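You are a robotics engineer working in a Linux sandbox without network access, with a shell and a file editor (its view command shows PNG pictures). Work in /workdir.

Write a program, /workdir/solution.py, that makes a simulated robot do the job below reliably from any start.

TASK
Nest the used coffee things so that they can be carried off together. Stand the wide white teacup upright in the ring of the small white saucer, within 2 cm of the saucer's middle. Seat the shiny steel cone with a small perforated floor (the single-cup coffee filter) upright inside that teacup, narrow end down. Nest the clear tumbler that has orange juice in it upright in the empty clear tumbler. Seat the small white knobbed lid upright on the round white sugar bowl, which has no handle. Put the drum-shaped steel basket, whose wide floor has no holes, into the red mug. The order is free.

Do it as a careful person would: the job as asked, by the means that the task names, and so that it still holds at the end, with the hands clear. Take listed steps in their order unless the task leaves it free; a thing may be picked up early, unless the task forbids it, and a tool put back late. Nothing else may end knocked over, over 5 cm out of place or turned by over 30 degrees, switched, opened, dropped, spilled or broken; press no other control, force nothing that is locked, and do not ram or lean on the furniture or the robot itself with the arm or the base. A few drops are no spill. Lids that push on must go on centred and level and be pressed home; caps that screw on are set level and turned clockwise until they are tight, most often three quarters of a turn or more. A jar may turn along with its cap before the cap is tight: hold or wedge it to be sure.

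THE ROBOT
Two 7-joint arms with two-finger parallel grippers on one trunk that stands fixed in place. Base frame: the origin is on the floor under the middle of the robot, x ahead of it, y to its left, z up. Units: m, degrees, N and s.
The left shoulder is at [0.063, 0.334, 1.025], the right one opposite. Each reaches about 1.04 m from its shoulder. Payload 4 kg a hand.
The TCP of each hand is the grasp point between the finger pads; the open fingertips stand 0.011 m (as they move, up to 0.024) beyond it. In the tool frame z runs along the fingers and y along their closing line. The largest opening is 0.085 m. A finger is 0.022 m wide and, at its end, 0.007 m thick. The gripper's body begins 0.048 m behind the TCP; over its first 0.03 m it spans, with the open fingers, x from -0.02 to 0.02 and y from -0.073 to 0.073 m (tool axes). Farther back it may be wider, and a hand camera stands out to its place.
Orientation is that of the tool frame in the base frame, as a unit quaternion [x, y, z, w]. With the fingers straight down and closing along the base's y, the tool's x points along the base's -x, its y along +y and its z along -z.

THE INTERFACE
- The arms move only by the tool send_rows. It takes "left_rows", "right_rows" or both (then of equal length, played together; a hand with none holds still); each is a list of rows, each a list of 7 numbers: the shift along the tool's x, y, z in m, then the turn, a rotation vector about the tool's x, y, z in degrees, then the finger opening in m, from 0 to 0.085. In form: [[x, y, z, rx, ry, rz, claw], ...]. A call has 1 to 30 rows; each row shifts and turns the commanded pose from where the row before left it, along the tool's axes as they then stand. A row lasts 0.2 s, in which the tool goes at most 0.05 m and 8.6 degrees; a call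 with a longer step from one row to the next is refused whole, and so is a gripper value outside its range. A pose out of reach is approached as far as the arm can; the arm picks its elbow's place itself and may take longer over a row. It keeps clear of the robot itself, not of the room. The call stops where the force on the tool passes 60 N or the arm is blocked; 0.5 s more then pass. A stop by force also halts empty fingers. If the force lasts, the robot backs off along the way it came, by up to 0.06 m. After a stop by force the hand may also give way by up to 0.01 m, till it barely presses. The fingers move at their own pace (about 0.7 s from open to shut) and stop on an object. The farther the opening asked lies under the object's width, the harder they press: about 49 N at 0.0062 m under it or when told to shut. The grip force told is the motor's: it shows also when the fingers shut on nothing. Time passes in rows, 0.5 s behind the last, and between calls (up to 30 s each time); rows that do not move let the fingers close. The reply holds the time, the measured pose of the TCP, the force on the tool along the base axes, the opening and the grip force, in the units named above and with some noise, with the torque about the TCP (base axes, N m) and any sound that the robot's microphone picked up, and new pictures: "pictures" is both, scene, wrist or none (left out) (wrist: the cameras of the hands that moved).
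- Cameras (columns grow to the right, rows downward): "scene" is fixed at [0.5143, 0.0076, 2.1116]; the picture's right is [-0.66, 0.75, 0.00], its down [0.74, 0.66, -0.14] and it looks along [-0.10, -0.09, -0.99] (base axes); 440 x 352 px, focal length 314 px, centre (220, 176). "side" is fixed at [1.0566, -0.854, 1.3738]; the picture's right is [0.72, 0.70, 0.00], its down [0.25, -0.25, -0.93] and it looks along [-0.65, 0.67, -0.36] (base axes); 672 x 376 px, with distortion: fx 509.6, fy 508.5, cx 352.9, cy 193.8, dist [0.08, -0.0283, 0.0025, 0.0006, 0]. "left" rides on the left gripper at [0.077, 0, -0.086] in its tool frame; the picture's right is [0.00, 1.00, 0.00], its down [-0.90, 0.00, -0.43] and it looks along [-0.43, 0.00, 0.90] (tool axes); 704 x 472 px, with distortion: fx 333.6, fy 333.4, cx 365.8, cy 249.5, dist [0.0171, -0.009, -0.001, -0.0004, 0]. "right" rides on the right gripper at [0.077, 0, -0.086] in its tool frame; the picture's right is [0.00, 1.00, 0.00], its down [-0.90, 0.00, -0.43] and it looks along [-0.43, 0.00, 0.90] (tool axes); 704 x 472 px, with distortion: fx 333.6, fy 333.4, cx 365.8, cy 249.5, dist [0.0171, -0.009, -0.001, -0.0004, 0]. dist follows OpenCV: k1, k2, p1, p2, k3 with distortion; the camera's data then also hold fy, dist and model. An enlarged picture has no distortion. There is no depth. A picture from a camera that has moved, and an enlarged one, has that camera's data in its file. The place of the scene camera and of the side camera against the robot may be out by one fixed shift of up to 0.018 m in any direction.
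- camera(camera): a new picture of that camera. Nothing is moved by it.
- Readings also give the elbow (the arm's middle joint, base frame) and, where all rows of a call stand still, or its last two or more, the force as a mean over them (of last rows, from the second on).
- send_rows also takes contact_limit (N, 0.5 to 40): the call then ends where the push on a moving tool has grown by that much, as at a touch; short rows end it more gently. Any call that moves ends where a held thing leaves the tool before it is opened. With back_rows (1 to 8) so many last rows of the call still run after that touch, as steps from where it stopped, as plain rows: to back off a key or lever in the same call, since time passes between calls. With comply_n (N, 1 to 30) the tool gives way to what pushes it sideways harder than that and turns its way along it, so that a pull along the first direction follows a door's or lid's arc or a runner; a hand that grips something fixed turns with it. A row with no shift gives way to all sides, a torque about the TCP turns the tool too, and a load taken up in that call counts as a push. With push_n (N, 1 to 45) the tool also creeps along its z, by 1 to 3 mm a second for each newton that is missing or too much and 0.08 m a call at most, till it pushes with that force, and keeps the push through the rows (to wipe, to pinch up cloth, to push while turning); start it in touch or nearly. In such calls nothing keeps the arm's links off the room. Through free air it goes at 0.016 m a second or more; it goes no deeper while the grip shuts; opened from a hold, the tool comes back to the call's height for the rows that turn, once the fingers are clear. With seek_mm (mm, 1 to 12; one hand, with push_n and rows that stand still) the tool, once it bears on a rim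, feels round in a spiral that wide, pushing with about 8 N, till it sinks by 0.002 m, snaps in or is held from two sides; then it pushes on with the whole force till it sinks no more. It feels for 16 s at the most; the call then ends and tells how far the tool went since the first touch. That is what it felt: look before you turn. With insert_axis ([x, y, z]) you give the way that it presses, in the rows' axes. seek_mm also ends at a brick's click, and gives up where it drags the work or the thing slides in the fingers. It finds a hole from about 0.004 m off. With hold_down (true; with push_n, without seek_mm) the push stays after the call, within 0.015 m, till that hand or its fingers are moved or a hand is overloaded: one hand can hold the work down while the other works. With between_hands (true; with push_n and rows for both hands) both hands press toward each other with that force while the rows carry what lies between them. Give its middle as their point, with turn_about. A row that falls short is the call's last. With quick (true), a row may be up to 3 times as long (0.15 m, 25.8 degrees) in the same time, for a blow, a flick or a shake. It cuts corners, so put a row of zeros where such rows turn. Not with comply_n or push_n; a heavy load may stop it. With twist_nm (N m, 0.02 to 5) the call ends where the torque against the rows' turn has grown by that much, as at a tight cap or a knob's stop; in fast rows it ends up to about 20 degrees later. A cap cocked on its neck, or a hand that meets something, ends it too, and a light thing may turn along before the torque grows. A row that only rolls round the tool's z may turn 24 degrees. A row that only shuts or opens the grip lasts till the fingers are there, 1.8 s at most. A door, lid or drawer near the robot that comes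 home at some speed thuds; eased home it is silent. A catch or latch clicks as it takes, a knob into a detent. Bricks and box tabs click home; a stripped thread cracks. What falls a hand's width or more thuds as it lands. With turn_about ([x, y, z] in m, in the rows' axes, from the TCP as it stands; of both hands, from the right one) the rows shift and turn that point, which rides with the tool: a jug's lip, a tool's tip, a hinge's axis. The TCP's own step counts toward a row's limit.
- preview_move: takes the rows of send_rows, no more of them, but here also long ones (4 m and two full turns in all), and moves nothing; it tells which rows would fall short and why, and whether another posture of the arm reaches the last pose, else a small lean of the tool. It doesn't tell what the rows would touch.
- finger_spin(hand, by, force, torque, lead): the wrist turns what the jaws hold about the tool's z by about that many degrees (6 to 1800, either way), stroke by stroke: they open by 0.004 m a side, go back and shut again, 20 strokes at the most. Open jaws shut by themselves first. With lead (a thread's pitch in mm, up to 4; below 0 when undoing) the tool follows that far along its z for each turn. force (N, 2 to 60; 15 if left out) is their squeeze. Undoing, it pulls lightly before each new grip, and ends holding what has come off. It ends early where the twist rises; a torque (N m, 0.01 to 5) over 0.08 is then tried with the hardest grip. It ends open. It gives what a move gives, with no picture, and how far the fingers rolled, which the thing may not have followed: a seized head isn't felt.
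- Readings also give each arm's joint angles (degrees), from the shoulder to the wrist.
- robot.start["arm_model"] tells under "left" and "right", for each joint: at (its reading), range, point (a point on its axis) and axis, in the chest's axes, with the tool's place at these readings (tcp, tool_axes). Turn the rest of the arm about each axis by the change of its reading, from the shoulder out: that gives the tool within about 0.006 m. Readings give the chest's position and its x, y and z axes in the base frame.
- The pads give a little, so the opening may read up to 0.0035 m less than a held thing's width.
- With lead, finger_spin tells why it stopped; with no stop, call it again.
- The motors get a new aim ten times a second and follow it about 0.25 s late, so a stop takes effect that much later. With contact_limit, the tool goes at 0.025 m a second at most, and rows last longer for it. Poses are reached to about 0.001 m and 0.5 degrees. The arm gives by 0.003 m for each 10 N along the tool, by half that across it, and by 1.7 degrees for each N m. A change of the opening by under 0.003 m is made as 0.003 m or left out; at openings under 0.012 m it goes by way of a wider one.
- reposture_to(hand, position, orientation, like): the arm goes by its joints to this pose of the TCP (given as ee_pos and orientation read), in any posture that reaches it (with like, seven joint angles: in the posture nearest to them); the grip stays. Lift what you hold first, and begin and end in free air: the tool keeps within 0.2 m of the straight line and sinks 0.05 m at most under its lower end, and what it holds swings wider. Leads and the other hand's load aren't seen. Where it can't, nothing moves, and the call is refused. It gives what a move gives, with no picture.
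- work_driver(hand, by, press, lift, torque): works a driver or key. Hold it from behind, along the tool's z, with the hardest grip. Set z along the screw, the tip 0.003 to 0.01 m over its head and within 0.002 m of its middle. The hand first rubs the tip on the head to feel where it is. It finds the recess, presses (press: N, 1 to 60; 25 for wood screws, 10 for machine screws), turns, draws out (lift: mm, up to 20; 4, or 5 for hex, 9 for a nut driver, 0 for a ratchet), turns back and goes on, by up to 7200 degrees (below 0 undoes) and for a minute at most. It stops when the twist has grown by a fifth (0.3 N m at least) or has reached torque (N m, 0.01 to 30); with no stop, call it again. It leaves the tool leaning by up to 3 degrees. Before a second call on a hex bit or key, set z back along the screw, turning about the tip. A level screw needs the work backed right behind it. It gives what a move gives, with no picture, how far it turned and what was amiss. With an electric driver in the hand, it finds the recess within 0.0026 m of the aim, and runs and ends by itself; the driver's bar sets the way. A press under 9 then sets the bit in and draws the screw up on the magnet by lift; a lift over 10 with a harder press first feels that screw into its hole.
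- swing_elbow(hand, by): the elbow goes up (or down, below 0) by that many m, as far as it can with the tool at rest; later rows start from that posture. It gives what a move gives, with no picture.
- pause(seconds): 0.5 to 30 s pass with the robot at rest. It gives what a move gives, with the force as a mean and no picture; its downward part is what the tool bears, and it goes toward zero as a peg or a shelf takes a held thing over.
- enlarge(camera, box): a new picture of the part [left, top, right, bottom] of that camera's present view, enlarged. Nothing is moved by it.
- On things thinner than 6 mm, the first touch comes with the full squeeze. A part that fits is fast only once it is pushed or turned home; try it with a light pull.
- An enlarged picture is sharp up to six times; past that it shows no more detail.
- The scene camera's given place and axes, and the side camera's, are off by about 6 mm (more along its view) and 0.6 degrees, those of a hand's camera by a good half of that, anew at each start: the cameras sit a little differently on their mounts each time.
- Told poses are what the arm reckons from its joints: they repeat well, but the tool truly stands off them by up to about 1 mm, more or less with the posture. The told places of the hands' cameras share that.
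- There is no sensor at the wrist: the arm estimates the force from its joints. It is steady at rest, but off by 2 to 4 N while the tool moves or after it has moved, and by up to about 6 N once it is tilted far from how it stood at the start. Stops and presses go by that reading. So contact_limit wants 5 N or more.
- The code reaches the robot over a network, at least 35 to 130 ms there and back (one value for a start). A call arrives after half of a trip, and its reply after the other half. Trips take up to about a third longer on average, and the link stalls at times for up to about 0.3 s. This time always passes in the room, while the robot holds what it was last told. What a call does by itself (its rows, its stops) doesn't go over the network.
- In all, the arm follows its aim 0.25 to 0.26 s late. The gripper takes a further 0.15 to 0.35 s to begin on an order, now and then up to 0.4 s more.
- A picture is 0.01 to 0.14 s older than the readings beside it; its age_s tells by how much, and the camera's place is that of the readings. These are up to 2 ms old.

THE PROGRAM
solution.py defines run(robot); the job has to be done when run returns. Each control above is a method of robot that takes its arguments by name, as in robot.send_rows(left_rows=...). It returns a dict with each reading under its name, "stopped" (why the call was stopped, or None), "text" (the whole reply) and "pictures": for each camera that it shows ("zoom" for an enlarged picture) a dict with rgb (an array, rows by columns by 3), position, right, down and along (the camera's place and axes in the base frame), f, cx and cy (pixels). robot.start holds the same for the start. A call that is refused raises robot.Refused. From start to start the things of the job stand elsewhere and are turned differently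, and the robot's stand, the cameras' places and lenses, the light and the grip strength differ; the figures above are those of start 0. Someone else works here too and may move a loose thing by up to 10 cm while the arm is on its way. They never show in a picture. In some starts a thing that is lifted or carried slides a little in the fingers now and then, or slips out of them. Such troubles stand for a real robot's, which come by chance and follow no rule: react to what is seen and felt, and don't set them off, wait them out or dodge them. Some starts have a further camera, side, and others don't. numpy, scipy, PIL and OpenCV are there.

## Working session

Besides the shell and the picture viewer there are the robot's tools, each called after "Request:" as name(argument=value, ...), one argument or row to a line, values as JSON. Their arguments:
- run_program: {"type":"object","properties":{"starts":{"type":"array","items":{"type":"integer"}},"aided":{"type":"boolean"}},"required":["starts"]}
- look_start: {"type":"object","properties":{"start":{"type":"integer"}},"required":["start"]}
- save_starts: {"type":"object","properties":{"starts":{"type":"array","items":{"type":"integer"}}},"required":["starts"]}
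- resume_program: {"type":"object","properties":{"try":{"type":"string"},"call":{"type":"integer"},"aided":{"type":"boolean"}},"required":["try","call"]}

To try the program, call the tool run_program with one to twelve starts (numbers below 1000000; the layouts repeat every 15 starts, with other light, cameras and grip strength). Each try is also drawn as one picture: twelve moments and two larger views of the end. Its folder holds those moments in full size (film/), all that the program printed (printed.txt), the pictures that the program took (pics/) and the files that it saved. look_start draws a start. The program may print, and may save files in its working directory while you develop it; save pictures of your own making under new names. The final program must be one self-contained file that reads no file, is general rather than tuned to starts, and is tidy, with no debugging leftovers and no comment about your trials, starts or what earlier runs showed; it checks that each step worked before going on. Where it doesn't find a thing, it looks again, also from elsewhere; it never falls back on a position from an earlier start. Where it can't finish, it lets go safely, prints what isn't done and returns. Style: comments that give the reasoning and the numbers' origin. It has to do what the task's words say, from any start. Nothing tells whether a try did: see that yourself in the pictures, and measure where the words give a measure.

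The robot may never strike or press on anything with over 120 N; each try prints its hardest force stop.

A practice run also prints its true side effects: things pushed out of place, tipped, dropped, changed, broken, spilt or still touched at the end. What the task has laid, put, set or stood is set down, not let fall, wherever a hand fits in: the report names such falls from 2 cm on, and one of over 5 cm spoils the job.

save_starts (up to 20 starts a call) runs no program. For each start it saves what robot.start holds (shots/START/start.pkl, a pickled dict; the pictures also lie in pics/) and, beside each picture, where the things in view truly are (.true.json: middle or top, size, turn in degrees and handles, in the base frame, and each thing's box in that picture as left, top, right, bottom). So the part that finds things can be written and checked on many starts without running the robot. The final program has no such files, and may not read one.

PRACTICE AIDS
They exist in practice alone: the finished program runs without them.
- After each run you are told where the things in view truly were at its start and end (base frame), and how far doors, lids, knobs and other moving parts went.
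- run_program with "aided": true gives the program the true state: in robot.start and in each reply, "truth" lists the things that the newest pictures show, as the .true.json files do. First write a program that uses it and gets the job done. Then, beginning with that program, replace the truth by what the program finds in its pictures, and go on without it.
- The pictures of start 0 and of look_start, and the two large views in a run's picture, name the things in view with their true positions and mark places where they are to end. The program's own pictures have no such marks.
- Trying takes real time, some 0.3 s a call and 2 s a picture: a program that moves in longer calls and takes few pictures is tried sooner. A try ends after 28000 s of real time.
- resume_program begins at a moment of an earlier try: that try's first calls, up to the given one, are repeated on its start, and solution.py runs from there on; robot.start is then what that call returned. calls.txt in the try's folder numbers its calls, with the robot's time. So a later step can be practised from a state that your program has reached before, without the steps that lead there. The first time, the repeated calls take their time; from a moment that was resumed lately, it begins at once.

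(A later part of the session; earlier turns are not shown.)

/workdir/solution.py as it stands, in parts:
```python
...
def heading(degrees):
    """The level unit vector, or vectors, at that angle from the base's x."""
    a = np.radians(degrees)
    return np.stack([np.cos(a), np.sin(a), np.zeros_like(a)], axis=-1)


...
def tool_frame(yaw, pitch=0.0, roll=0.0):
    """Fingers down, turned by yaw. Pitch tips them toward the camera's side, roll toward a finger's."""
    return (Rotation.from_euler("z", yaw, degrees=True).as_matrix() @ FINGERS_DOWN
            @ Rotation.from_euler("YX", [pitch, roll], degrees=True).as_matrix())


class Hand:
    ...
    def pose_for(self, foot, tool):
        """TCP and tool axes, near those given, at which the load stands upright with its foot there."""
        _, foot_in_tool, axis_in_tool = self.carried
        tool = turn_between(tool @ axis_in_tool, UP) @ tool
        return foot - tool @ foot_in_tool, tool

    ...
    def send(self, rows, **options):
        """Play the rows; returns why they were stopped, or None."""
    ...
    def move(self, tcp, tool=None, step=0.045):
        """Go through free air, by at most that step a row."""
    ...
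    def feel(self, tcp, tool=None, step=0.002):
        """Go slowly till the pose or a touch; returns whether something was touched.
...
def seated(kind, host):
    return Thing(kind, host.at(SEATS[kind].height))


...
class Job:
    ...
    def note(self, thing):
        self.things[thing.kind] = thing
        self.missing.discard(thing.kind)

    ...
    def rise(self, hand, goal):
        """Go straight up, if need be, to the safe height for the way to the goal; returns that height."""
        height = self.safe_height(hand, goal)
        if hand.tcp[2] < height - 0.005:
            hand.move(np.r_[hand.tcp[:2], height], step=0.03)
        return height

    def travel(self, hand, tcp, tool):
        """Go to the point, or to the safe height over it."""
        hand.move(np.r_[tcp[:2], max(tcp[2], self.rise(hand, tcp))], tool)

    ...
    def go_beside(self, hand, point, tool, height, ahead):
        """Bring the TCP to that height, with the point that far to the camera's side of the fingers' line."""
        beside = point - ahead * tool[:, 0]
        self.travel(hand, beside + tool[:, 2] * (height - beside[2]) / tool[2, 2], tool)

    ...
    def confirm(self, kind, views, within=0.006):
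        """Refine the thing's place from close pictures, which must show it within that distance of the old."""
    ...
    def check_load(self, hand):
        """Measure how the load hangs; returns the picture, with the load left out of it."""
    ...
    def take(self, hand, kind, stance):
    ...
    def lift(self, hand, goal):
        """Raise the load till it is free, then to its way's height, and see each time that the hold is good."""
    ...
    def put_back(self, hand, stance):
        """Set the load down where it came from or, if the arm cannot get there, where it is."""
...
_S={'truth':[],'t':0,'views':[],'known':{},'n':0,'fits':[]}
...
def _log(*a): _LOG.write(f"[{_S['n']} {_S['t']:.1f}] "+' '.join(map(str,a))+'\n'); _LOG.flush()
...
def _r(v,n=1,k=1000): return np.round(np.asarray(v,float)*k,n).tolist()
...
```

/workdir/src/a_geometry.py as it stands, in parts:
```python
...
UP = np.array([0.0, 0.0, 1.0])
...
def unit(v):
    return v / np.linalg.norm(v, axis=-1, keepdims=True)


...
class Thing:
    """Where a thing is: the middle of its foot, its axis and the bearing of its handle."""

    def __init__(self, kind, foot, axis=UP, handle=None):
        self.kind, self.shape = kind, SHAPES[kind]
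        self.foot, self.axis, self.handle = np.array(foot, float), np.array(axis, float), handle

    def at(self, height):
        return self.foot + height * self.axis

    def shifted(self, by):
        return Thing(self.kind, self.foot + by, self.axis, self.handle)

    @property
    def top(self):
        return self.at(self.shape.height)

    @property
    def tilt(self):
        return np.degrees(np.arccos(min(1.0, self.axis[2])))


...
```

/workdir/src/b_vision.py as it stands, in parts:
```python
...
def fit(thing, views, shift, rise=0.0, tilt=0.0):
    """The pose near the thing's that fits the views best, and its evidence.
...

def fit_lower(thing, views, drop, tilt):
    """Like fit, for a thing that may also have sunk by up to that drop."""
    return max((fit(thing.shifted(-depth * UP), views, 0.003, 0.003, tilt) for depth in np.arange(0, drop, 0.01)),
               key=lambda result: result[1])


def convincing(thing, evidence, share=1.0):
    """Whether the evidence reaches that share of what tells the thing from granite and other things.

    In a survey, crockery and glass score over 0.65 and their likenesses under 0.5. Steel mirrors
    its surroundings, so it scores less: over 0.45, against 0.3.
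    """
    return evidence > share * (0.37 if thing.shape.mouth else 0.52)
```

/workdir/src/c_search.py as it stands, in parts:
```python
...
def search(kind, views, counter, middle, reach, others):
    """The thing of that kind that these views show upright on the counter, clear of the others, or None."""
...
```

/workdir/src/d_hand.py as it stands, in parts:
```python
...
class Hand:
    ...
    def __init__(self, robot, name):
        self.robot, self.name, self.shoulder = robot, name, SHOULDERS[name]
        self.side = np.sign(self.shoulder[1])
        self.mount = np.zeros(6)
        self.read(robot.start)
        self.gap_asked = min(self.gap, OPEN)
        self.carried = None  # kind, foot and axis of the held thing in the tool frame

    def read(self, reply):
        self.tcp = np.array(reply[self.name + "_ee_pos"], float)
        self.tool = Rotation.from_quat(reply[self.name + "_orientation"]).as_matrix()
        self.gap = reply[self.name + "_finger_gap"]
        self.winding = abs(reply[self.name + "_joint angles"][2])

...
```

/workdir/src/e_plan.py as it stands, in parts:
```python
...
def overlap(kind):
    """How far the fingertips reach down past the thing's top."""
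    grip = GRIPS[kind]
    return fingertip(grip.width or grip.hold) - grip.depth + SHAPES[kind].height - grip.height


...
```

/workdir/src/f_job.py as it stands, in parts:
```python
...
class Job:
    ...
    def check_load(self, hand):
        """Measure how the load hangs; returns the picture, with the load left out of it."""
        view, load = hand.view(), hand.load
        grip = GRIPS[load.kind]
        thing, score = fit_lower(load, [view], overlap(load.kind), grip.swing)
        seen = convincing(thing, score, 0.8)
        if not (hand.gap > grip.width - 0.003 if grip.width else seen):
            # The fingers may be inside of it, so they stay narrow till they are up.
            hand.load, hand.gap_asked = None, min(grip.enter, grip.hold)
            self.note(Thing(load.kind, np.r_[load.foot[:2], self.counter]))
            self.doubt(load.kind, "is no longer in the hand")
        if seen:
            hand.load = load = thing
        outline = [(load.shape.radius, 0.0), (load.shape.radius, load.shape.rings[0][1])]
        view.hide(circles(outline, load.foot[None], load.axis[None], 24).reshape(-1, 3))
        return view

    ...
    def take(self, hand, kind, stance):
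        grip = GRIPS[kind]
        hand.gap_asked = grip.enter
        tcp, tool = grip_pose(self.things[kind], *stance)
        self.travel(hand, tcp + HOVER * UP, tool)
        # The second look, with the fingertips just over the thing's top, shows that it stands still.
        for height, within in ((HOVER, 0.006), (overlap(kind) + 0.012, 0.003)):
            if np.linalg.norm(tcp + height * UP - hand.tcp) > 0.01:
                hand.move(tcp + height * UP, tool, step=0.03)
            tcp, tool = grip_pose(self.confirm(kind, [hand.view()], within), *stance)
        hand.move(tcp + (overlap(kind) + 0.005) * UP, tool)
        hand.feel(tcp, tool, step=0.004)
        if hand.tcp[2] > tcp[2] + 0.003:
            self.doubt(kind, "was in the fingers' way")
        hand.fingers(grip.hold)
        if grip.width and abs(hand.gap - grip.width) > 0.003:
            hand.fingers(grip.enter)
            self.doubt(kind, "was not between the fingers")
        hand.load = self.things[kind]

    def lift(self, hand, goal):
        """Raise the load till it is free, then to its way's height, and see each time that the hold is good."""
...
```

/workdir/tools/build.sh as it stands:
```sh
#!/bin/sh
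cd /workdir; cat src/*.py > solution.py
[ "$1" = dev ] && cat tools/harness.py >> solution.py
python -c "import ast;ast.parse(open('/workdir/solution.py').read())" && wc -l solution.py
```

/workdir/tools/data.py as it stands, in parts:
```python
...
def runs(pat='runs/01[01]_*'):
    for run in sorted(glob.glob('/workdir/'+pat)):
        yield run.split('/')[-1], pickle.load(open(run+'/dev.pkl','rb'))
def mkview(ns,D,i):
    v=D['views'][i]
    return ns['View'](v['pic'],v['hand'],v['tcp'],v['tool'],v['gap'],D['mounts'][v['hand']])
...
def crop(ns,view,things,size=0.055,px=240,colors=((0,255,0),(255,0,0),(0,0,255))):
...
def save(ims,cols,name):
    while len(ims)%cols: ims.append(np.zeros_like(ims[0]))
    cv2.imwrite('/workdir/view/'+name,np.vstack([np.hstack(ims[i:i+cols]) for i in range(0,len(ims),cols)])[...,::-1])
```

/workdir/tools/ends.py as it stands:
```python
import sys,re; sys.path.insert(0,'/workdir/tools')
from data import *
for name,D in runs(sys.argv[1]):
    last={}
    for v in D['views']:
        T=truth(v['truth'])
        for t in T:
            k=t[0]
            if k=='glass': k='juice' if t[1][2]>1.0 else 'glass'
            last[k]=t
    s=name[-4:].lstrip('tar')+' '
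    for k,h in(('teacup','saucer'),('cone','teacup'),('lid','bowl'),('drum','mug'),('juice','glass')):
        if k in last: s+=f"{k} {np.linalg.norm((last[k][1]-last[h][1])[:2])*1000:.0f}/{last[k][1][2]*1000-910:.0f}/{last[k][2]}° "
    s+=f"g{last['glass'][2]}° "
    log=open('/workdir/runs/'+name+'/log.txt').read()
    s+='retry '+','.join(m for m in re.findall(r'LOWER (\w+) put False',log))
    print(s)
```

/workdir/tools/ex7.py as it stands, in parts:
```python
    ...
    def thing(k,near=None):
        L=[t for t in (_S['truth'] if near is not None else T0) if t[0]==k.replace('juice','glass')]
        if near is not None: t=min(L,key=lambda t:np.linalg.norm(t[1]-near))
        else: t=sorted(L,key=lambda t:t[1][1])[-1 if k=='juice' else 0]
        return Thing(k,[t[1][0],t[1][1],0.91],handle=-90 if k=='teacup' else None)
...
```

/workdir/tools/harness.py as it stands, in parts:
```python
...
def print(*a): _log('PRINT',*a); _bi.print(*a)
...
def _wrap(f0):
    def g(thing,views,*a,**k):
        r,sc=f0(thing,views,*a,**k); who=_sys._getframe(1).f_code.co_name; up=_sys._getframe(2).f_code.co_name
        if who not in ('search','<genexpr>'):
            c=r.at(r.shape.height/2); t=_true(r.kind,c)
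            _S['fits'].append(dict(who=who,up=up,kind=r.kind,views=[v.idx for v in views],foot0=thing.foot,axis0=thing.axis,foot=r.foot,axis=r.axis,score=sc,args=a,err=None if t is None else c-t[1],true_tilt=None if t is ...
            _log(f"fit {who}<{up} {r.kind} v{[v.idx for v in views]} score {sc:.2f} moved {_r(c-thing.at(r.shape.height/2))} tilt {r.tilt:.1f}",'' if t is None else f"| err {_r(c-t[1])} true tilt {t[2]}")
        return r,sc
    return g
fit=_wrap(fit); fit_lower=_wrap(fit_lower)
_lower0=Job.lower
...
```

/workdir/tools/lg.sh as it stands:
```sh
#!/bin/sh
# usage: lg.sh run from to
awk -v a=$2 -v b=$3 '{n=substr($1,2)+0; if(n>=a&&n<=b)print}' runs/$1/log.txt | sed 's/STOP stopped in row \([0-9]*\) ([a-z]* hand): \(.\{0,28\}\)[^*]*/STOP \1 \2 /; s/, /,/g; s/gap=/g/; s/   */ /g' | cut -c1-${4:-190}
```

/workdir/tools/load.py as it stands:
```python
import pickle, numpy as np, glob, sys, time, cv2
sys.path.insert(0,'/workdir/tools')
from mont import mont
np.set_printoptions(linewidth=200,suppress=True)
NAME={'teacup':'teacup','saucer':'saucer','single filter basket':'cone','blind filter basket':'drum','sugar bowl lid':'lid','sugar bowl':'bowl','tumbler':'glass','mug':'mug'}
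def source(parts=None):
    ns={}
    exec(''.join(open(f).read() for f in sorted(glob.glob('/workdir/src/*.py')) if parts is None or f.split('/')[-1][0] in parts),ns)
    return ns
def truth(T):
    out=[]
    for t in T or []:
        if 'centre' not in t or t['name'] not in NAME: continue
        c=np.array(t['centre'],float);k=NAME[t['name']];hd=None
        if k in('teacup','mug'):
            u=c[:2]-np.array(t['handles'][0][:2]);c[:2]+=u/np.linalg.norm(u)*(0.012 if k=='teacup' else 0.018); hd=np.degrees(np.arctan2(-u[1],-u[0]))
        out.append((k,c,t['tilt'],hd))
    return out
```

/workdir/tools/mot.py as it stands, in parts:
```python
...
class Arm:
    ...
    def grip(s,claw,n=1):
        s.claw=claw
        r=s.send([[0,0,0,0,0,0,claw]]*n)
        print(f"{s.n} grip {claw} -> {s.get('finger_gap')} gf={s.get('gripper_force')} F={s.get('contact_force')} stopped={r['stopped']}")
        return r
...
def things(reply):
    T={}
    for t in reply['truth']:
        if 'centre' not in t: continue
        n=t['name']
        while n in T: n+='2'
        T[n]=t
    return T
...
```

```bash
cd /workdir; for r in runs/014_* runs/015_*; do echo -n "${r: -2} "; grep -B2 -A1 "bed_in" $r/log.txt | tail -4 | python3 -c "
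import sys,re
for l in sys.stdin:
    if 'LOWER' in l: print(l.split('True')[1].strip(),end=' | '); continue
    p=re.search(r'p=\[([^\]]*)\]',l); F=re.search(r'F=\[([^\]]*)\]',l)
    if not p: continue
    g=re.findall(r'glass \[[^\]]*, ([\d.]+)\] tilt (\d+) foot ([\d.]+)',l)
    print('z',p[1].split(', ')[2][3:].ljust(3,'0'),'Fz',F[1].split(', ')[2],' '.join(f't{b} f{c[2:]}' for a,b,c in g),end=' | ')
print()"; done; python tools/ends.py 'runs/014_*' | cut -c1-4,60-; n=$(grep "LOWER teacup" runs/015_start49/log.txt | head -1 | sed 's/\[\([0-9]*\) .*/\1/');  tools/lg.sh 015_start49 $((n-9)) $((n+24)) 200 | grep -v "move<" | sed 's/ j=\[[^]]*\]//'
```

```text
33 z 565 Fz -3.3 t2 f987 t2 f909 | [0.3, -0.2, 7.6] | z 547 Fz 2.4 t3 f985 t2 f909 | z 549 Fz -0.4 t6 f982 t0 f91 | 
35 z 518 Fz -2.4 t0 f985 t1 f91 | [0.6, 0.1, 3.3] | z 505 Fz 0.8 t0 f91 | z 497 Fz 1.2  | 
37 z 560 Fz -0.9 t2 f987 | [0.3, -0.1, 4.0] | z 521 Fz 0.6 t2 f983 | z 508 Fz 0.4  | 
39 z 467 Fz -0.9 t1 f983 | [0.3, -0.2, 0.8] | z 466 Fz 0.6  | z 457 Fz 1.6  | 
40 z 566 Fz -2.1 t0 f99 | [0.4, 0.4, 7.7] | z 544 Fz 1.2 t3 f986 t3 f909 | z 544 Fz -0.4 t6 f983 t1 f91 | 
42 z 580 Fz -3.1 t2 f986 t1 f91 | [0.7, 1.0, 6.2] | z 529 Fz 0.4 t3 f982 t0 f91 | z 522 Fz -0.5  | 
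45 z 576 Fz -0.4 t0 f99 t1 f91 | [0.0, 0.1, 6.4] | z 515 Fz 0.5 t0 f984 t0 f91 | z 504 Fz 1.2  | 
47 z 559 Fz -3.3 t1 f988 | [0.2, 0.6, 4.1] | z 521 Fz 0.3 t1 f984 | z 510 Fz 0.3  | 
49 z 511 Fz -1.2 t1 f983 | [-0.5, 0.4, 0.3] | z 510 Fz 0.5  | z 497 Fz -1.2  | 
53 z 581 Fz -0.5 t1 f99 t1 f91 | [0.6, -1.5, 5.8] | z 546 Fz -0.5 t1 f986 t0 f91 | z 546 Fz 1.9 t2 f982 | 
54 z 514 Fz -0.3 t1 f983 | [-0.3, 0.2, 0.9] | z 513 Fz 1.4  | z 513 Fz 1.4  | 
55 z 509 Fz -2.7 t1 f983 | [0.1, 0.2, 1.0] | z 503 Fz -0.2 t0 f91 | z 492 Fz -0.1  | 
56 z 508 Fz -3.3 t0 f984 | [0.1, -0.2, 0.2] | z 506 Fz 2.1 t1 f983 t0 f91 | z 507 Fz -0.4  | 
57 z 512 Fz -1.7 t0 f984 | [-0.2, -0.2, -0.9] | z 511 Fz 1.1  | z 503 Fz 0.8  | 
58 z 548 Fz -1.0 t1 f988 t1 f91 | [1.3, 0.7, 6.6] | z 493 Fz 1.8 t2 f982 t0 f91 | z 495 Fz 1.1  | 
59 z 516 Fz -0.6 t0 f984 | [0.5, -0.7, -0.3] | z 515 Fz 0.9  | z 504 Fz 1.3  | 
60 z 563 Fz -1.8 t1 f989 | [0.2, 0.1, 6.2] | z 554 Fz 0.0 t3 f987 t1 f91 | z 543 Fz 0.8 t7 f98 t0 f91 | 
61 z 508 Fz -2.9 t1 f984 | [-0.9, 0.6, 0.1] | z 506 Fz -0.6  | z 496 Fz -0.2  | 
33 tce 3/122/6° g0° retry 
35 tice 1/120/0° g0° retry 
37 tice 1/121/2° g0° retry 
39 tice 1/120/1° g0° retry juice
40 tce 2/123/5° g1° retry juice,juice
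42 tice 2/120/3° g0° retry 
[45 99.2] fit check_load<lift teacup v[19] score 0.61 moved [0.1,-0.8,-1.0] tilt 1.2 | err [-0.3,-2.5,-1.7] true tilt 0
[48 103.6] fit check_load<put teacup v[20] score 0.62 moved [-0.1,-4.8,-4.2] tilt 2.6 | err [-1.3,-7.6,-5.7] true tilt 0
[48 103.6] fit confirm<put saucer v[20] score 0.78 moved [-0.2,-0.7,0.0] tilt 0.0 | err [-0.5,-1.5,0.4] true tilt 0
[52 110.9] l feel<lower n=15 p=[0.66,0.3228,0.9783] g0.0052 gf=45.2 F=[0.6,0.0,0.6] *teacup [0.671,0.285,0.948] tilt 2 foot 0.914
[53 110.9] fit check_load<lower teacup v[21] score 0.58 moved [-0.1,0.5,0.9] tilt 0.2 | err [-2.0,-6.4,-5.3] true tilt 2
[53 110.9] LOWER teacup put False [0.7,0.6,-4.4]
[56 113.8] fit check_load<put teacup v[22] score 0.62 moved [0.4,0.5,-0.1] tilt 2.4 | err [-2.0,-6.6,-5.2] true tilt 1
[56 113.8] fit confirm<put saucer v[22] score 0.77 moved [-0.1,0.2,0.0] tilt 0.0 | err [-0.6,-1.4,0.4] true tilt 0
[59 119.9] l feel<lower n=15 p=[0.6598,0.3219,0.9786] g0.0052 gf=44.6 F=[-2.4,0.5,3.1] *teacup [0.67,0.284,0.948] tilt 3 foot 0.914
[60 119.9] fit check_load<lower teacup v[23] score 0.58 moved [-0.9,-1.3,-0.6] tilt 1.3 | err [-1.9,-7.1,-5.9] true tilt 3
[60 119.9] LOWER teacup put False [-0.9,-1.4,-5.0]
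[63 122.7] fit check_load<put teacup v[24] score 0.61 moved [0.7,0.8,-0.4] tilt 2.8 | err [-1.8,-6.6,-6.0] true tilt 0
[63 122.7] fit confirm<put saucer v[24] score 0.79 moved [0.1,0.3,0.0] tilt 0.0 | err [-0.5,-1.1,0.4] true tilt 0
[66 128.7] l feel<lower n=15 p=[0.6607,0.322,0.9784] g0.0052 gf=45.0 F=[-1.9,1.1,2.3] *teacup [0.671,0.284,0.948] tilt 3 foot 0.914
[67 128.7] fit check_load<lower teacup v[25] score 0.58 moved [-0.2,-0.0,0.6] tilt 0.2 | err [-1.3,-6.3,-5.7] true tilt 3
[67 128.7] LOWER teacup put False [0.2,-0.7,-4.8]
[70 131.4] fit check_load<put teacup v[26] score 0.63 moved [0.5,2.7,1.8] tilt 2.0 | err [-0.7,-3.7,-2.9] true tilt 1
[70 131.4] fit confirm<put saucer v[26] score 0.79 moved [-0.1,-0.3,0.0] tilt 0.0 | err [-0.7,-1.4,0.4] true tilt 0
[73 139.1] l feel<lower n=14 p=[0.6586,0.3206,0.9769] g0.0052 gf=44.6 F=[-1.5,1.1,1.0] STOP 14 the force on the tool change *teacup [0.669,0.282,0.947] tilt 1 foot 0.915
[73 139.1] LOWER teacup put True [1.0,-0.1,-3.4]
[74 140.7] l fingers<let_go n=3 p=[0.6587,0.3205,0.9769] g0.0299 gf=0.0 F=[-1.0,1.5,0.1] *teacup [0.669,0.283,0.947] tilt 0 foot 0.916
```

```bash
cd /workdir; cat > /tmp/a.py <<'E'
import sys; sys.path.insert(0,'/workdir/tools')
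from data import *
ns=source()
ims=[]
for pat,kind in(('runs/015_start49','teacup'),('runs/015_start45','teacup'),('runs/015_start57','drum'),('runs/015_start59','drum')):
  for name,D in runs(pat):
    for f in D['fits']:
        if f['kind']==kind and f['who']=='check_load' and f['up']=='put':
            i=f['views'][0]; v=mkview(ns,D,i); h=ns['SHAPES'][kind].height/2
            th=ns['Thing'](kind,f['foot'],f['axis']); tr=ns['Thing'](kind,f['foot']+f['axis']*h-f['err']-ns['UP']*h)
            ims.append(crop(ns,v,[tr,th],size=0.065 if kind=='teacup' else 0.05,px=560)); print(f['err'],f['score']); break
save(ims,2,'j.png')
E
python /tmp/a.py
```

```text
[-0.00127609 -0.00757541 -0.00567464] 0.6225758
[-0.00365891 -0.00590368 -0.00388108] 0.5670169
[-0.00374391  0.00028376 -0.00381999] 0.53251445
[-0.00444162  0.00021    -0.00568337] 0.5153106
```

View /workdir/view/j.png

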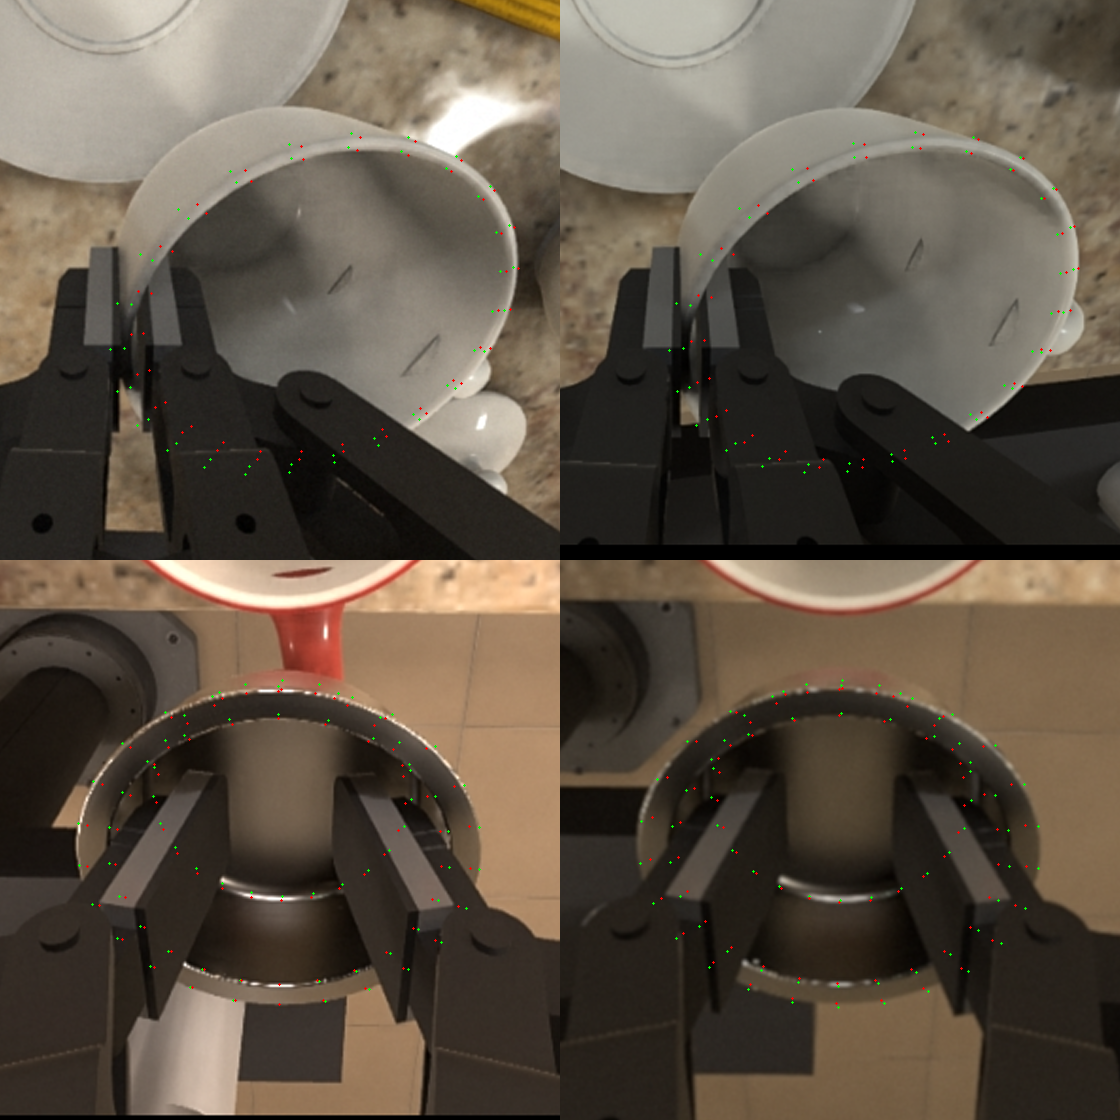

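```bash
cd /workdir; cat > tools/evalhand.py <<'E'
import sys; sys.path.insert(0,'/workdir/tools')
from data import *
ns=source(); Thing,UP,unit=ns['Thing'],ns['UP'],ns['unit']
cases=[]
for name,D in runs('runs/01[45]_*'):
    ref=None
    for n,f in enumerate(D['fits']):
        if f['who']=='confirm' and f['up']=='take': ref=None
        if f['who']!='check_load': continue
        vv=D['views'][f['views'][0]]
        if ref is None: ref=((f['foot0']-vv['tcp'])@vv['tool'],f['axis0']@vv['tool'])
        if f['up']!='put' or f['err'] is None or n+1>=len(D['fits']): continue
        h=ns['SHAPES'][f['kind']].height/2
        cases.append((name,f['kind'],mkview(ns,D,f['views'][0]),Thing(f['kind'],vv['tcp']+vv['tool']@ref[0],vv['tool']@ref[1]),f['foot']+f['axis']*h-f['err'],D['fits'][n+1]['err'],f['err']))
def evaluate(fn,kinds,raise_=0.0):
    out={}
    for name,k,v,prior,true,herr,old in cases:
        if k not in kinds: continue
        r,sc=fn(prior.shifted(raise_*UP),v,old,true)
        x=unit(np.r_[-v.axes[:2,1],0]); y=np.cross(UP,x); e=r.at(r.shape.height/2)-true; rel=e-herr
        out.setdefault(k,[]).append([rel@x*1e3,rel@y*1e3,e[2]*1e3,np.hypot(*rel[:2])*1e3,r.tilt,sc])
    for k,L in out.items():
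        L=np.array(L); print('  ',k.ljust(7),len(L),'mean',L.mean(0).round(2),'sd',L[:,:3].std(0).round(2),'max',np.abs(L[:,:5]).max(0).round(1),'minsc',L[:,-1].min().round(2))
def mk(shift,rise,step,tiltk=1,pen=0.0):
    def fn(p,v,*a):
        R=[ns['fit'](p.shifted(-d*UP),[v],shift,rise,ns['GRIPS'][p.kind].swing*tiltk) for d in np.arange(0,0.0101,step)]
        return max(enumerate(R),key=lambda r:r[1][1]-pen*(r[0]>0))[1]
    return fn
ALL=('teacup','cone','lid','drum','juice')
if __name__=='__main__':
    if sys.argv[1]=='0':
        print('prior only'); evaluate(lambda p,v,*a:(p,0),ALL)
        print('as run'); evaluate(lambda p,v,old,true:(Thing(p.kind,true+old-UP*p.shape.height/2),0),ALL)
        for r in(0,0.004): print('0.001 0.003 step10',r); evaluate(mk(0.001,0.003,0.01),ALL,r)
    else:
        for r in(0,0.004): print('0.0006 0.003 step10',r); evaluate(mk(0.0006,0.003,0.01),ALL,r)
E
(python tools/evalhand.py 0 > /tmp/o0 & python tools/evalhand.py 1 > /tmp/o1; wait); cat /tmp/o0 /tmp/o1
```

```text
prior only
   teacup  23 mean [ 0.31 -0.77  1.04  1.57  0.35  0.  ] sd [1.26 0.89 1.71] max [2.6 2.7 5.9 2.8 1.1] minsc 0.0
   cone    18 mean [ 0.83  0.59 -0.54  1.33  0.41  0.  ] sd [0.84 0.87 0.63] max [3.3 2.4 2.2 3.3 0.6] minsc 0.0
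   lid     18 mean [-0.07  0.77 -0.12  1.13  0.39  0.  ] sd [0.58 0.86 0.47] max [1.2 2.7 0.9 3.  0.9] minsc 0.0
   drum    19 mean [ 0.74  0.33 -0.44  1.18  0.51  0.  ] sd [0.51 0.87 0.58] max [1.6 2.3 1.8 2.5 0.8] minsc 0.0
   juice   21 mean [ 0.02  0.27 -0.21  1.14  0.36  0.  ] sd [0.89 0.8  1.46] max [1.9 2.  4.7 2.4 0.7] minsc 0.0
as run
   teacup  23 mean [-1.29 -2.36 -2.1   3.09  0.    0.  ] sd [1.12 2.34 2.25] max [3.5 5.8 6.  6.2 0. ] minsc 0.0
   cone    18 mean [-0.51  0.08 -0.82  0.97  0.    0.  ] sd [0.79 0.58 1.  ] max [2.2 1.3 2.7 2.2 0. ] minsc 0.0
   lid     18 mean [-0.05  0.18  0.46  0.54  0.    0.  ] sd [0.35 0.44 0.56] max [0.9 1.  1.4 1.4 0. ] minsc 0.0
   drum    19 mean [-0.6   0.16 -0.98  1.13  0.    0.  ] sd [1.24 0.58 1.52] max [4.  1.1 5.7 4.1 0. ] minsc 0.0
   juice   21 mean [ 1.12 -0.09  0.96  1.51  0.    0.  ] sd [1.23 0.68 1.28] max [3.5 1.1 4.2 3.5 0. ] minsc 0.0
0.001 0.003 step10 0
   teacup  23 mean [-0.74 -1.16 -1.    1.69  0.98  0.57] sd [0.68 1.24 1.21] max [2.3 3.9 3.3 4.4 1.8] minsc 0.48
   cone    18 mean [-0.3   0.14 -0.51  0.86  1.77  0.51] sd [0.69 0.58 0.89] max [1.8 1.3 2.3 1.9 3.6] minsc 0.48
   lid     18 mean [-0.04  0.18  0.48  0.54  0.39  0.62] sd [0.35 0.45 0.55] max [0.9 1.  1.4 1.4 0.9] minsc 0.56
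   drum    19 mean [-0.25  0.15 -0.56  0.85  0.96  0.56] sd [0.68 0.58 0.82] max [1.6 1.1 2.  1.6 1.7] minsc 0.51
   juice   21 mean [ 0.51 -0.01  0.1   1.09  0.81  0.5 ] sd [0.91 0.7  0.77] max [2.  1.5 2.4 2.4 1.7] minsc 0.43
0.001 0.003 step10 0.004
   teacup  23 mean [-0.49 -0.62 -0.51  1.27  0.87  0.57] sd [0.5  1.04 1.33] max [1.2 2.5 3.2 2.8 1.7] minsc 0.48
   cone    18 mean [-0.31  0.14 -0.51  0.92  1.79  0.51] sd [0.74 0.58 0.9 ] max [1.7 1.4 2.3 1.7 3.6] minsc 0.48
   lid     18 mean [-0.03  0.19  0.5   0.54  0.39  0.62] sd [0.34 0.45 0.55] max [0.9 1.  1.5 1.4 0.9] minsc 0.56
   drum    19 mean [-0.21  0.12 -0.52  0.85  0.96  0.56] sd [0.71 0.55 0.78] max [1.6 1.1 1.8 1.7 1.9] minsc 0.51
   juice   21 mean [0.57 0.01 0.21 1.14 0.76 0.5 ] sd [0.96 0.7  0.8 ] max [2.2 1.6 2.3 2.4 1.7] minsc 0.44
0.0006 0.003 step10 0
   teacup  23 mean [-0.45 -0.55 -0.45  1.27  0.87  0.56] sd [0.47 1.08 1.24] max [1.3 2.2 3.  2.4 1.5] minsc 0.46
   cone    18 mean [0.04 0.25 0.03 0.75 1.6  0.51] sd [0.59 0.51 1.  ] max [1.1 1.4 2.  1.4 3.3] minsc 0.47
   lid     18 mean [-0.05  0.19  0.46  0.54  0.39  0.62] sd [0.34 0.46 0.55] max [0.9 1.1 1.3 1.4 0.9] minsc 0.56
   drum    19 mean [ 0.    0.15 -0.29  0.77  1.11  0.56] sd [0.58 0.62 0.66] max [1.4 1.6 1.3 1.7 2.1] minsc 0.48
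   juice   21 mean [ 0.39  0.05 -0.05  1.07  0.8   0.5 ] sd [0.95 0.67 0.82] max [1.9 1.5 2.4 2.4 1.7] minsc 0.42
0.0006 0.003 step10 0.004
   teacup  23 mean [-0.4  -0.41 -0.32  1.14  0.85  0.56] sd [0.44 1.   1.16] max [1.3 1.9 2.3 2.  1.5] minsc 0.47
   cone    18 mean [-0.06  0.2  -0.14  0.81  1.66  0.51] sd [0.67 0.54 0.95] max [1.2 1.4 2.2 1.5 3.5] minsc 0.48
   lid     18 mean [-0.03  0.19  0.34  0.54  0.39  0.62] sd [0.32 0.45 0.88] max [0.7 1.  2.5 1.2 0.9] minsc 0.56
   drum    19 mean [ 0.06  0.14 -0.24  0.73  1.14  0.56] sd [0.53 0.62 0.63] max [1.4 1.6 1.2 1.7 2.1] minsc 0.49
   juice   21 mean [0.49 0.04 0.07 1.12 0.73 0.5 ] sd [0.96 0.71 0.78] max [1.9 1.5 2.4 2.4 1.7] minsc 0.43
```

```bash
cd /workdir; cat > /tmp/h.py <<'E'
import sys,re; sys.path.insert(0,'/workdir/tools')
from data import *
for name,D in runs('runs/01[45]_*'):
    F=[(f,g) for f,g in zip(D['fits'],D['fits'][1:]) if f['kind']=='juice' and f['up']=='put' and f['who']=='check_load']
    f,g=F[-1]; log=open('/workdir/runs/'+name+'/log.txt').read()
    low=np.array(eval(re.findall(r'LOWER juice put True (.*)',log)[-1]))
    lines=log.split('\n'); i=[k for k,l in enumerate(lines) if 'bed_in' in l][0]
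    foot=re.findall(r'tilt (\d+) foot ([\d.]+)',lines[i-2])
    off=low[:2]-(f['err']-g['err'])[:2]*1000
    raw=D['views'][f['views'][0]]['truth']; tu=[t.get('turned',t.get('turn')) for t in raw if t['name']=='tumbler']
    print(name[-2:],'true offset',off.round(1),np.hypot(*off).round(1),'load err',(f['err']*1000).round(1),'host err',(g['err']*1000).round(1),'stop',low[2],foot,tu)
print([k for k in raw[0]])
E
python /tmp/h.py
```

```text
33 true offset [-3.2  0.5] 3.2 load err [ 2.3 -1.   2.9] host err [-1.2 -0.3  0.6] stop 7.6 [('2', '0.987'), ('2', '0.909')] [None, None]
35 true offset [-1.   0.4] 1.1 load err [ 0.7 -0.9  1.5] host err [-0.9 -0.6 -0.3] stop 3.3 [('0', '0.985'), ('1', '0.91')] [None, None]
37 true offset [-0.5  0.3] 0.6 load err [-0.3 -0.9 -0.5] host err [-1.1 -0.4 -0. ] stop 4.0 [('2', '0.987')] [None, None]
39 true offset [0.1 0.7] 0.7 load err [ 1.2 -0.8  1.2] host err [ 1.   0.1 -0.2] stop 0.8 [('1', '0.983')] [None, None]
40 true offset [-1.6 -0.2] 1.6 load err [ 1.1 -0.   0.9] host err [-0.9 -0.6 -1. ] stop 7.7 [('0', '0.99')] [None, None]
42 true offset [-0.3  0.1] 0.3 load err [0.9 0.  2.1] host err [-0.1 -0.9  0.1] stop 6.2 [('2', '0.986'), ('1', '0.91')] [None, None]
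45 true offset [-1.9 -1. ] 2.1 load err [ 0.9 -0.3  0.8] host err [-1.  -1.3  0.2] stop 6.4 [('0', '0.99'), ('1', '0.91')] [None, None]
47 true offset [-1.1 -0.9] 1.4 load err [1.1 0.2 0.6] host err [-0.3 -1.3  0.4] stop 4.1 [('1', '0.988')] [None, None]
49 true offset [0.4 0.6] 0.7 load err [-0.5 -0.9  0.3] host err [ 0.4 -0.7 -0.1] stop 0.3 [('1', '0.983')] [None, None]
53 true offset [-0.7 -2. ] 2.1 load err [-0.6 -0.7 -0.6] host err [-1.9 -1.3  0.2] stop 5.8 [('1', '0.99'), ('1', '0.91')] [None, None]
54 true offset [-0.3  0.7] 0.8 load err [ 0.7 -0.5  0.8] host err [ 0.7 -0.   0.4] stop 0.9 [('1', '0.983')] [None, None]
55 true offset [0.1 0.3] 0.4 load err [ 0.1 -1.4  0.8] host err [ 0.  -1.2 -0.3] stop 1.0 [('1', '0.983')] [None, None]
56 true offset [-0.6  0.8] 1.0 load err [ 0.  -0.7  0.4] host err [-0.7  0.2 -0.4] stop 0.2 [('0', '0.984')] [None, None]
57 true offset [0.  0.2] 0.2 load err [ 0.5  0.5 -0.9] host err [ 0.8  0.9 -0.4] stop -0.9 [('0', '0.984')] [None, None]
58 true offset [ 1.  -0.3] 1.1 load err [ 0.2 -0.   0.8] host err [-0.1 -1.  -0.7] stop 6.6 [('1', '0.988'), ('1', '0.91')] [None, None]
59 true offset [-0.4  0.1] 0.4 load err [-0.1  0.2 -0.2] host err [-1.   1.   0.6] stop -0.3 [('0', '0.984')] [None, None]
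60 true offset [ 0.5 -0.1] 0.5 load err [-0.6 -0.3  0.1] host err [-0.3 -0.5 -0.5] stop 6.2 [('1', '0.989')] [None, None]
61 true offset [-0.6  1.1] 1.3 load err [ 0.3 -0.6 -0.2] host err [ 0.7 -0.  -0.1] stop 0.1 [('1', '0.984')] [None, None]
['name', 'centre', 'size', 'yaw', 'tilt', 'foot_top_z', 'handles']
```

```bash
cd /workdir; python - <<'E'
def sub(p,a,b):
    s=open(p).read(); assert s.count(a)==1,(p,a,s.count(a)); open(p,'w').write(s.replace(a,b))
A,B,C,Dd,Ep,F=['src/'+n for n in('a_geometry.py','b_vision.py','c_search.py','d_hand.py','e_plan.py','f_job.py')]
s=open(B).read()
old=s[s.index("def fit_lower("):s.index("def convincing(")]
sub(B,old,'''def fit_held(thing, view, drop, tilt):
    """Like fit, for a thing that was gripped in this pose and may have slid down by up to that drop.

    One picture hardly tells near from small. The fingers centre the thing, so holding the fit to
    within a millimetre of their middle settles that.
    """
    return max((fit(thing.shifted(-depth * UP), [view], 0.0007, 0.003, tilt) for depth in np.arange(0, drop, 0.008)),
               key=lambda result: result[1])


''')
sub(Dd,'''        self.carried = None  # kind, foot and axis of the held thing in the tool frame
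''','''        # Kind, foot and axis of the held thing in the tool frame: as it was gripped, and as last seen.
        self.gripped = self.carried = None
''')
sub(Dd,'''    @property
    def load(self):
        """The held thing as it now hangs, or None."""
        if self.carried:
            kind, foot, axis = self.carried
            return Thing(kind, self.tcp + self.tool @ foot, self.tool @ axis)
        return None
''','''    def in_base(self, kind, foot, axis):
        return Thing(kind, self.tcp + self.tool @ foot, self.tool @ axis)

    @property
    def load(self):
        """The held thing as it now hangs, or None."""
        return self.carried and self.in_base(*self.carried)
''')
sub(F,"thing, score = fit_lower(load, [view], overlap(load.kind), grip.swing)","thing, score = fit_held(hand.in_base(*hand.gripped), view, overlap(load.kind), grip.swing)")
sub(F,"        hand.load = self.things[kind]\n","        hand.load = self.things[kind]\n        hand.gripped = hand.carried\n")
s=open('tools/harness.py').read()
s=s.replace("fit=_wrap(fit); fit_lower=_wrap(fit_lower)","fit=_wrap(fit); fit_held=_wrap(fit_held)")
s=s.replace("who=_sys._getframe(1).f_code.co_name; up=","views=views if isinstance(views,list) else [views]; who=_sys._getframe(1).f_code.co_name; up=")
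open('tools/harness.py','w').write(s)
E
grep "PLAN juice" runs/015_start60/log.txt runs/015_start53/log.txt; python -c "
import pickle
for r in(60,53):
    D=pickle.load(open(f'runs/015_start{r}/dev.pkl','rb')); print({k:v.round(6).tolist() for k,v in D['mounts'].items()},D['counter'])"; sed -n 140,146p runs/015_start60/calls.txt | cut -c1-120
```

```text
runs/015_start60/log.txt:[141 215.5] PLAN juice right 195 0 1 [180.   0.  -0.]
runs/015_start53/log.txt:[129 207.7] PLAN juice right 195 0 1 [180.   0.  -0.]
{'left': [0.002003, -0.000279, 0.000846, 0.001919, 0.001451, -0.004967], 'right': [0.000395, 0.000239, 0.007361, 0.002497, 0.004434, -0.006188]} 0.909528706795961
{'left': [0.000792, 0.004177, 0.000491, 5e-05, -0.00483, 0.005033], 'right': [0.000841, 0.000161, -0.004948, -0.003614, -0.001057, 0.001555]} 0.9102476667876903
140 215.5 s send_rows
141 215.6 s camera
142 217.8 s send_rows
143 217.9 s camera
144 218.9 s send_rows
145 218.9 s camera
146 219.7 s send_rows
```

```bash
cd /workdir; cat > tools/exp_ledge.py <<'E'

def play(hand,poses,**o):
    rows,place,axes=[],hand.tcp,hand.tool
    for p,a in poses:
        rows.append([*((p-place)@axes).tolist(),*Rotation.from_matrix(axes.T@a).as_rotvec(degrees=True).tolist(),float(hand.gap_asked)]); place,axes=p,a
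    return hand.send(rows,**o)
def state():
    G=sorted([t for t in _S['truth'] if t[0]=='glass'],key=lambda t:t[1][2])
    return f"up z{G[1][1][2]*1000-1030:.0f} t{G[1][2]} d{_r((G[1][1]-G[0][1])[:2],0)} low t{G[0][2]} z{G[0][1][2]*1000-956:.0f}",G
def wobble(hand,foot,tool,amp,rad,n=28,per=8):
    poses=[]
    for i in range(1,n+1):
        env=min(1,i/3,(n-i)/4); tcp,tl=hand.pose_for(foot+(0.008-0.0062*min(1,i/(n-3)))*UP,tool)
        piv=foot+0.018*UP; R=Rotation.from_rotvec(amp*env*heading(360*i/per),degrees=True).as_matrix()
        poses.append((piv+R@(tcp-piv)+rad*env*heading(360*i/per+90),R@tl))
    return bool(play(hand,poses,contact_limit=9))
def hop(hand,foot,tool):
    for k,d in enumerate([np.zeros(3)]+[0.0012*heading(a) for a in(0,180,60,240,120,300)]):
        if k: hand.move(*hand.pose_for(foot+d+0.0095*UP,tool))
        hand.feel(*hand.pose_for(foot+d+0.0012*UP,tool),step=0.002)
        if hand.load.foot[2]-foot[2]<0.003: break
    return k
def _run0(robot):
    job=Job(robot); hand=job.hands[1]; hand.mount=np.array(MOUNT); job.counter=COUNTER
    robot.camera(camera='scene')
    G=sorted([t for t in _S['truth'] if t[0]=='glass'],key=lambda t:t[1][1])
    job.note(Thing('glass',np.r_[G[0][1][:2],COUNTER])); job.note(Thing('juice',np.r_[G[1][1][:2],COUNTER]))
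    stance=(195,0,1); tool=tool_frame(180)
    for name,off in TRIALS:
        job.take(hand,'juice',stance); top=job.things['glass'].top; job.lift(hand,top)
        job.go_beside(hand, top, tool, hand.pose_for(top + 0.015 * UP, tool)[0][2], 0.072)
        host=job.confirm('glass',[job.check_load(hand)],0.02); off3=np.r_[off,0]/1000
        job.travel(hand,*hand.pose_for(host.top+off3,tool)); foot=seated('juice',host).foot+off3
        hand.move(*hand.pose_for(host.top+off3+0.005*UP,tool),step=0.02)
        hand.feel(*hand.pose_for(foot+0.009*UP,tool)); s0=state()[0]
        if name=='hop': r=hop(hand,foot,tool)
        else: r=wobble(hand,foot,tool,*name)
        _log('TRIAL',name,off,'before',s0,'|',r,f"z{(hand.load.foot[2]-foot[2])*1000:.1f}",'after',state()[0])
        hand.move(hand.tcp+0.03*UP,step=0.005)
        if state()[1][0][1][2]>0.96: _log('TRIAL wedged'); hand.move(hand.tcp-0.03*UP,step=0.005); return
        job.put_back(hand,stance); job.rise(hand,hand.tcp)
        job.things['glass']=Thing('glass',np.r_[state()[1][0 if state()[1][0][1][1]<state()[1][1][1][1] else 1][1][:2],COUNTER])
MOUNT=[0.000395, 0.000239, 0.007361, 0.002497, 0.004434, -0.006188]; COUNTER=0.90953
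OFFS=[(1.5,0),(-1.5,0),(0,1.5),(0,-1.5)]
TRIALS=[(n,o) for n in((2.0,0.0),(0.0,0.0012),'hop',(0.0,0.0)) for o in OFFS]
E
tools/build.sh dev; cat tools/exp_ledge.py >> solution.py
```

```text
1115 solution.py
```

Request:
resume_program(
  try="015_start60",
  call=141,
  aided=true,
)

```text
start 60: the program ran to its end; ended at 275 s after 39 calls; force stops 0; side effects: glass tipped; spilled 34 ml or g; something was spilt; picture: runs/016_start60/film.png
truly, at the start (base frame, m): teacup middle [0.485, 0.399, 0.941], turned -90.0 degrees; saucer middle [0.645, 0.253, 0.92], turned -50.0 degrees; single filter basket middle [0.48, 0.199, 0.923], turned -100.0 degrees; teacup top [0.485, 0.411, 0.917], turned -90.0 degrees; sugar bowl lid middle [0.481, -0.026, 0.928], turned 36.0 degrees; sugar bowl middle [0.634, 0.049, 0.942], turned 65.0 degrees; tumbler middle [0.555, -0.194, 0.956], turned 64.0 degrees; tumbler middle [0.481, -0.442, 0.956], turned -146.0 degrees; blind filter basket middle [0.643, -0.087, 0.922], turned -84.0 degrees; mug middle [0.55, -0.573, 0.957], turned -174.0 degrees
truly, at the end (base frame, m): teacup middle [0.643, 0.243, 0.947], turned -107.0 degrees; saucer middle [0.645, 0.253, 0.92], turned -50.0 degrees; single filter basket middle [0.647, 0.255, 0.936], turned -99.0 degrees; teacup top [0.647, 0.255, 0.923], turned -107.0 degrees; sugar bowl lid middle [0.635, 0.049, 0.986], turned 36.0 degrees; sugar bowl middle [0.634, 0.049, 0.942], turned 65.0 degrees; tumbler middle [0.461, -0.224, 0.948], turned 19.0 degrees; tumbler middle [0.482, -0.442, 0.956], turned -147.0 degrees; blind filter basket middle [0.568, -0.571, 0.965], turned -112.0 degrees; mug middle [0.55, -0.573, 0.957], turned -174.0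 degrees; sponge middle [0.745, -0.62, 0.926]; steel milk jug middle [0.81, -0.49, 0.965], turned 110.0 degrees
truly, parts that move: steam knob turns from 0 (shut) to 90 (open) degrees: 0 at the start, 0 to 0 on the way, 0 at the end; top drawer slides from 0 (shut) to 475 (open) mm: 0 at the start, 0 to 0 on the way, 0 at the end; second drawer slides from 0 (shut) to 475 (open) mm: 0 at the start, 0 to 0 on the way, 0 at the end; base cupboard door turns from 0 (shut) to 108 (open) degrees: 0 at the start, 0 to 0 on the way, 0 at the end; steam wand turns from 0 (shut) to 38 (open) degrees: -0 at the start, -0 to -0 on the way, -0 at the end
ravel(hand, beside + tool[:, 2] * (height - beside[2]) / tool[2, 2], tool)
    ~~~~~~~~~~~^^^^^^^^^^^^^^^^^^^^^^^^^^^^^^^^^^^^^^^^^^^^^^^^^^^^^^^^^^^^^^^^^^^^^
  File "solution.py", line 761, in travel
    hand.move(np.r_[tcp[:2], max(tcp[2], self.rise(hand, tcp))], tool)
    ~~~~~~~~~^^^^^^^^^^^^^^^^^^^^^^^^^^^^^^^^^^^^^^^^^^^^^^^^^^^^^^^^^
  File "solution.py", line 543, in move
    raise Setback(f"the {self.name} arm was stopped: {stopped}")
<run_path>.Setback: the right arm was stopped: stopped in row 8 (right hand): the held thing left the tool; the commanded pose is now the measured one
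```

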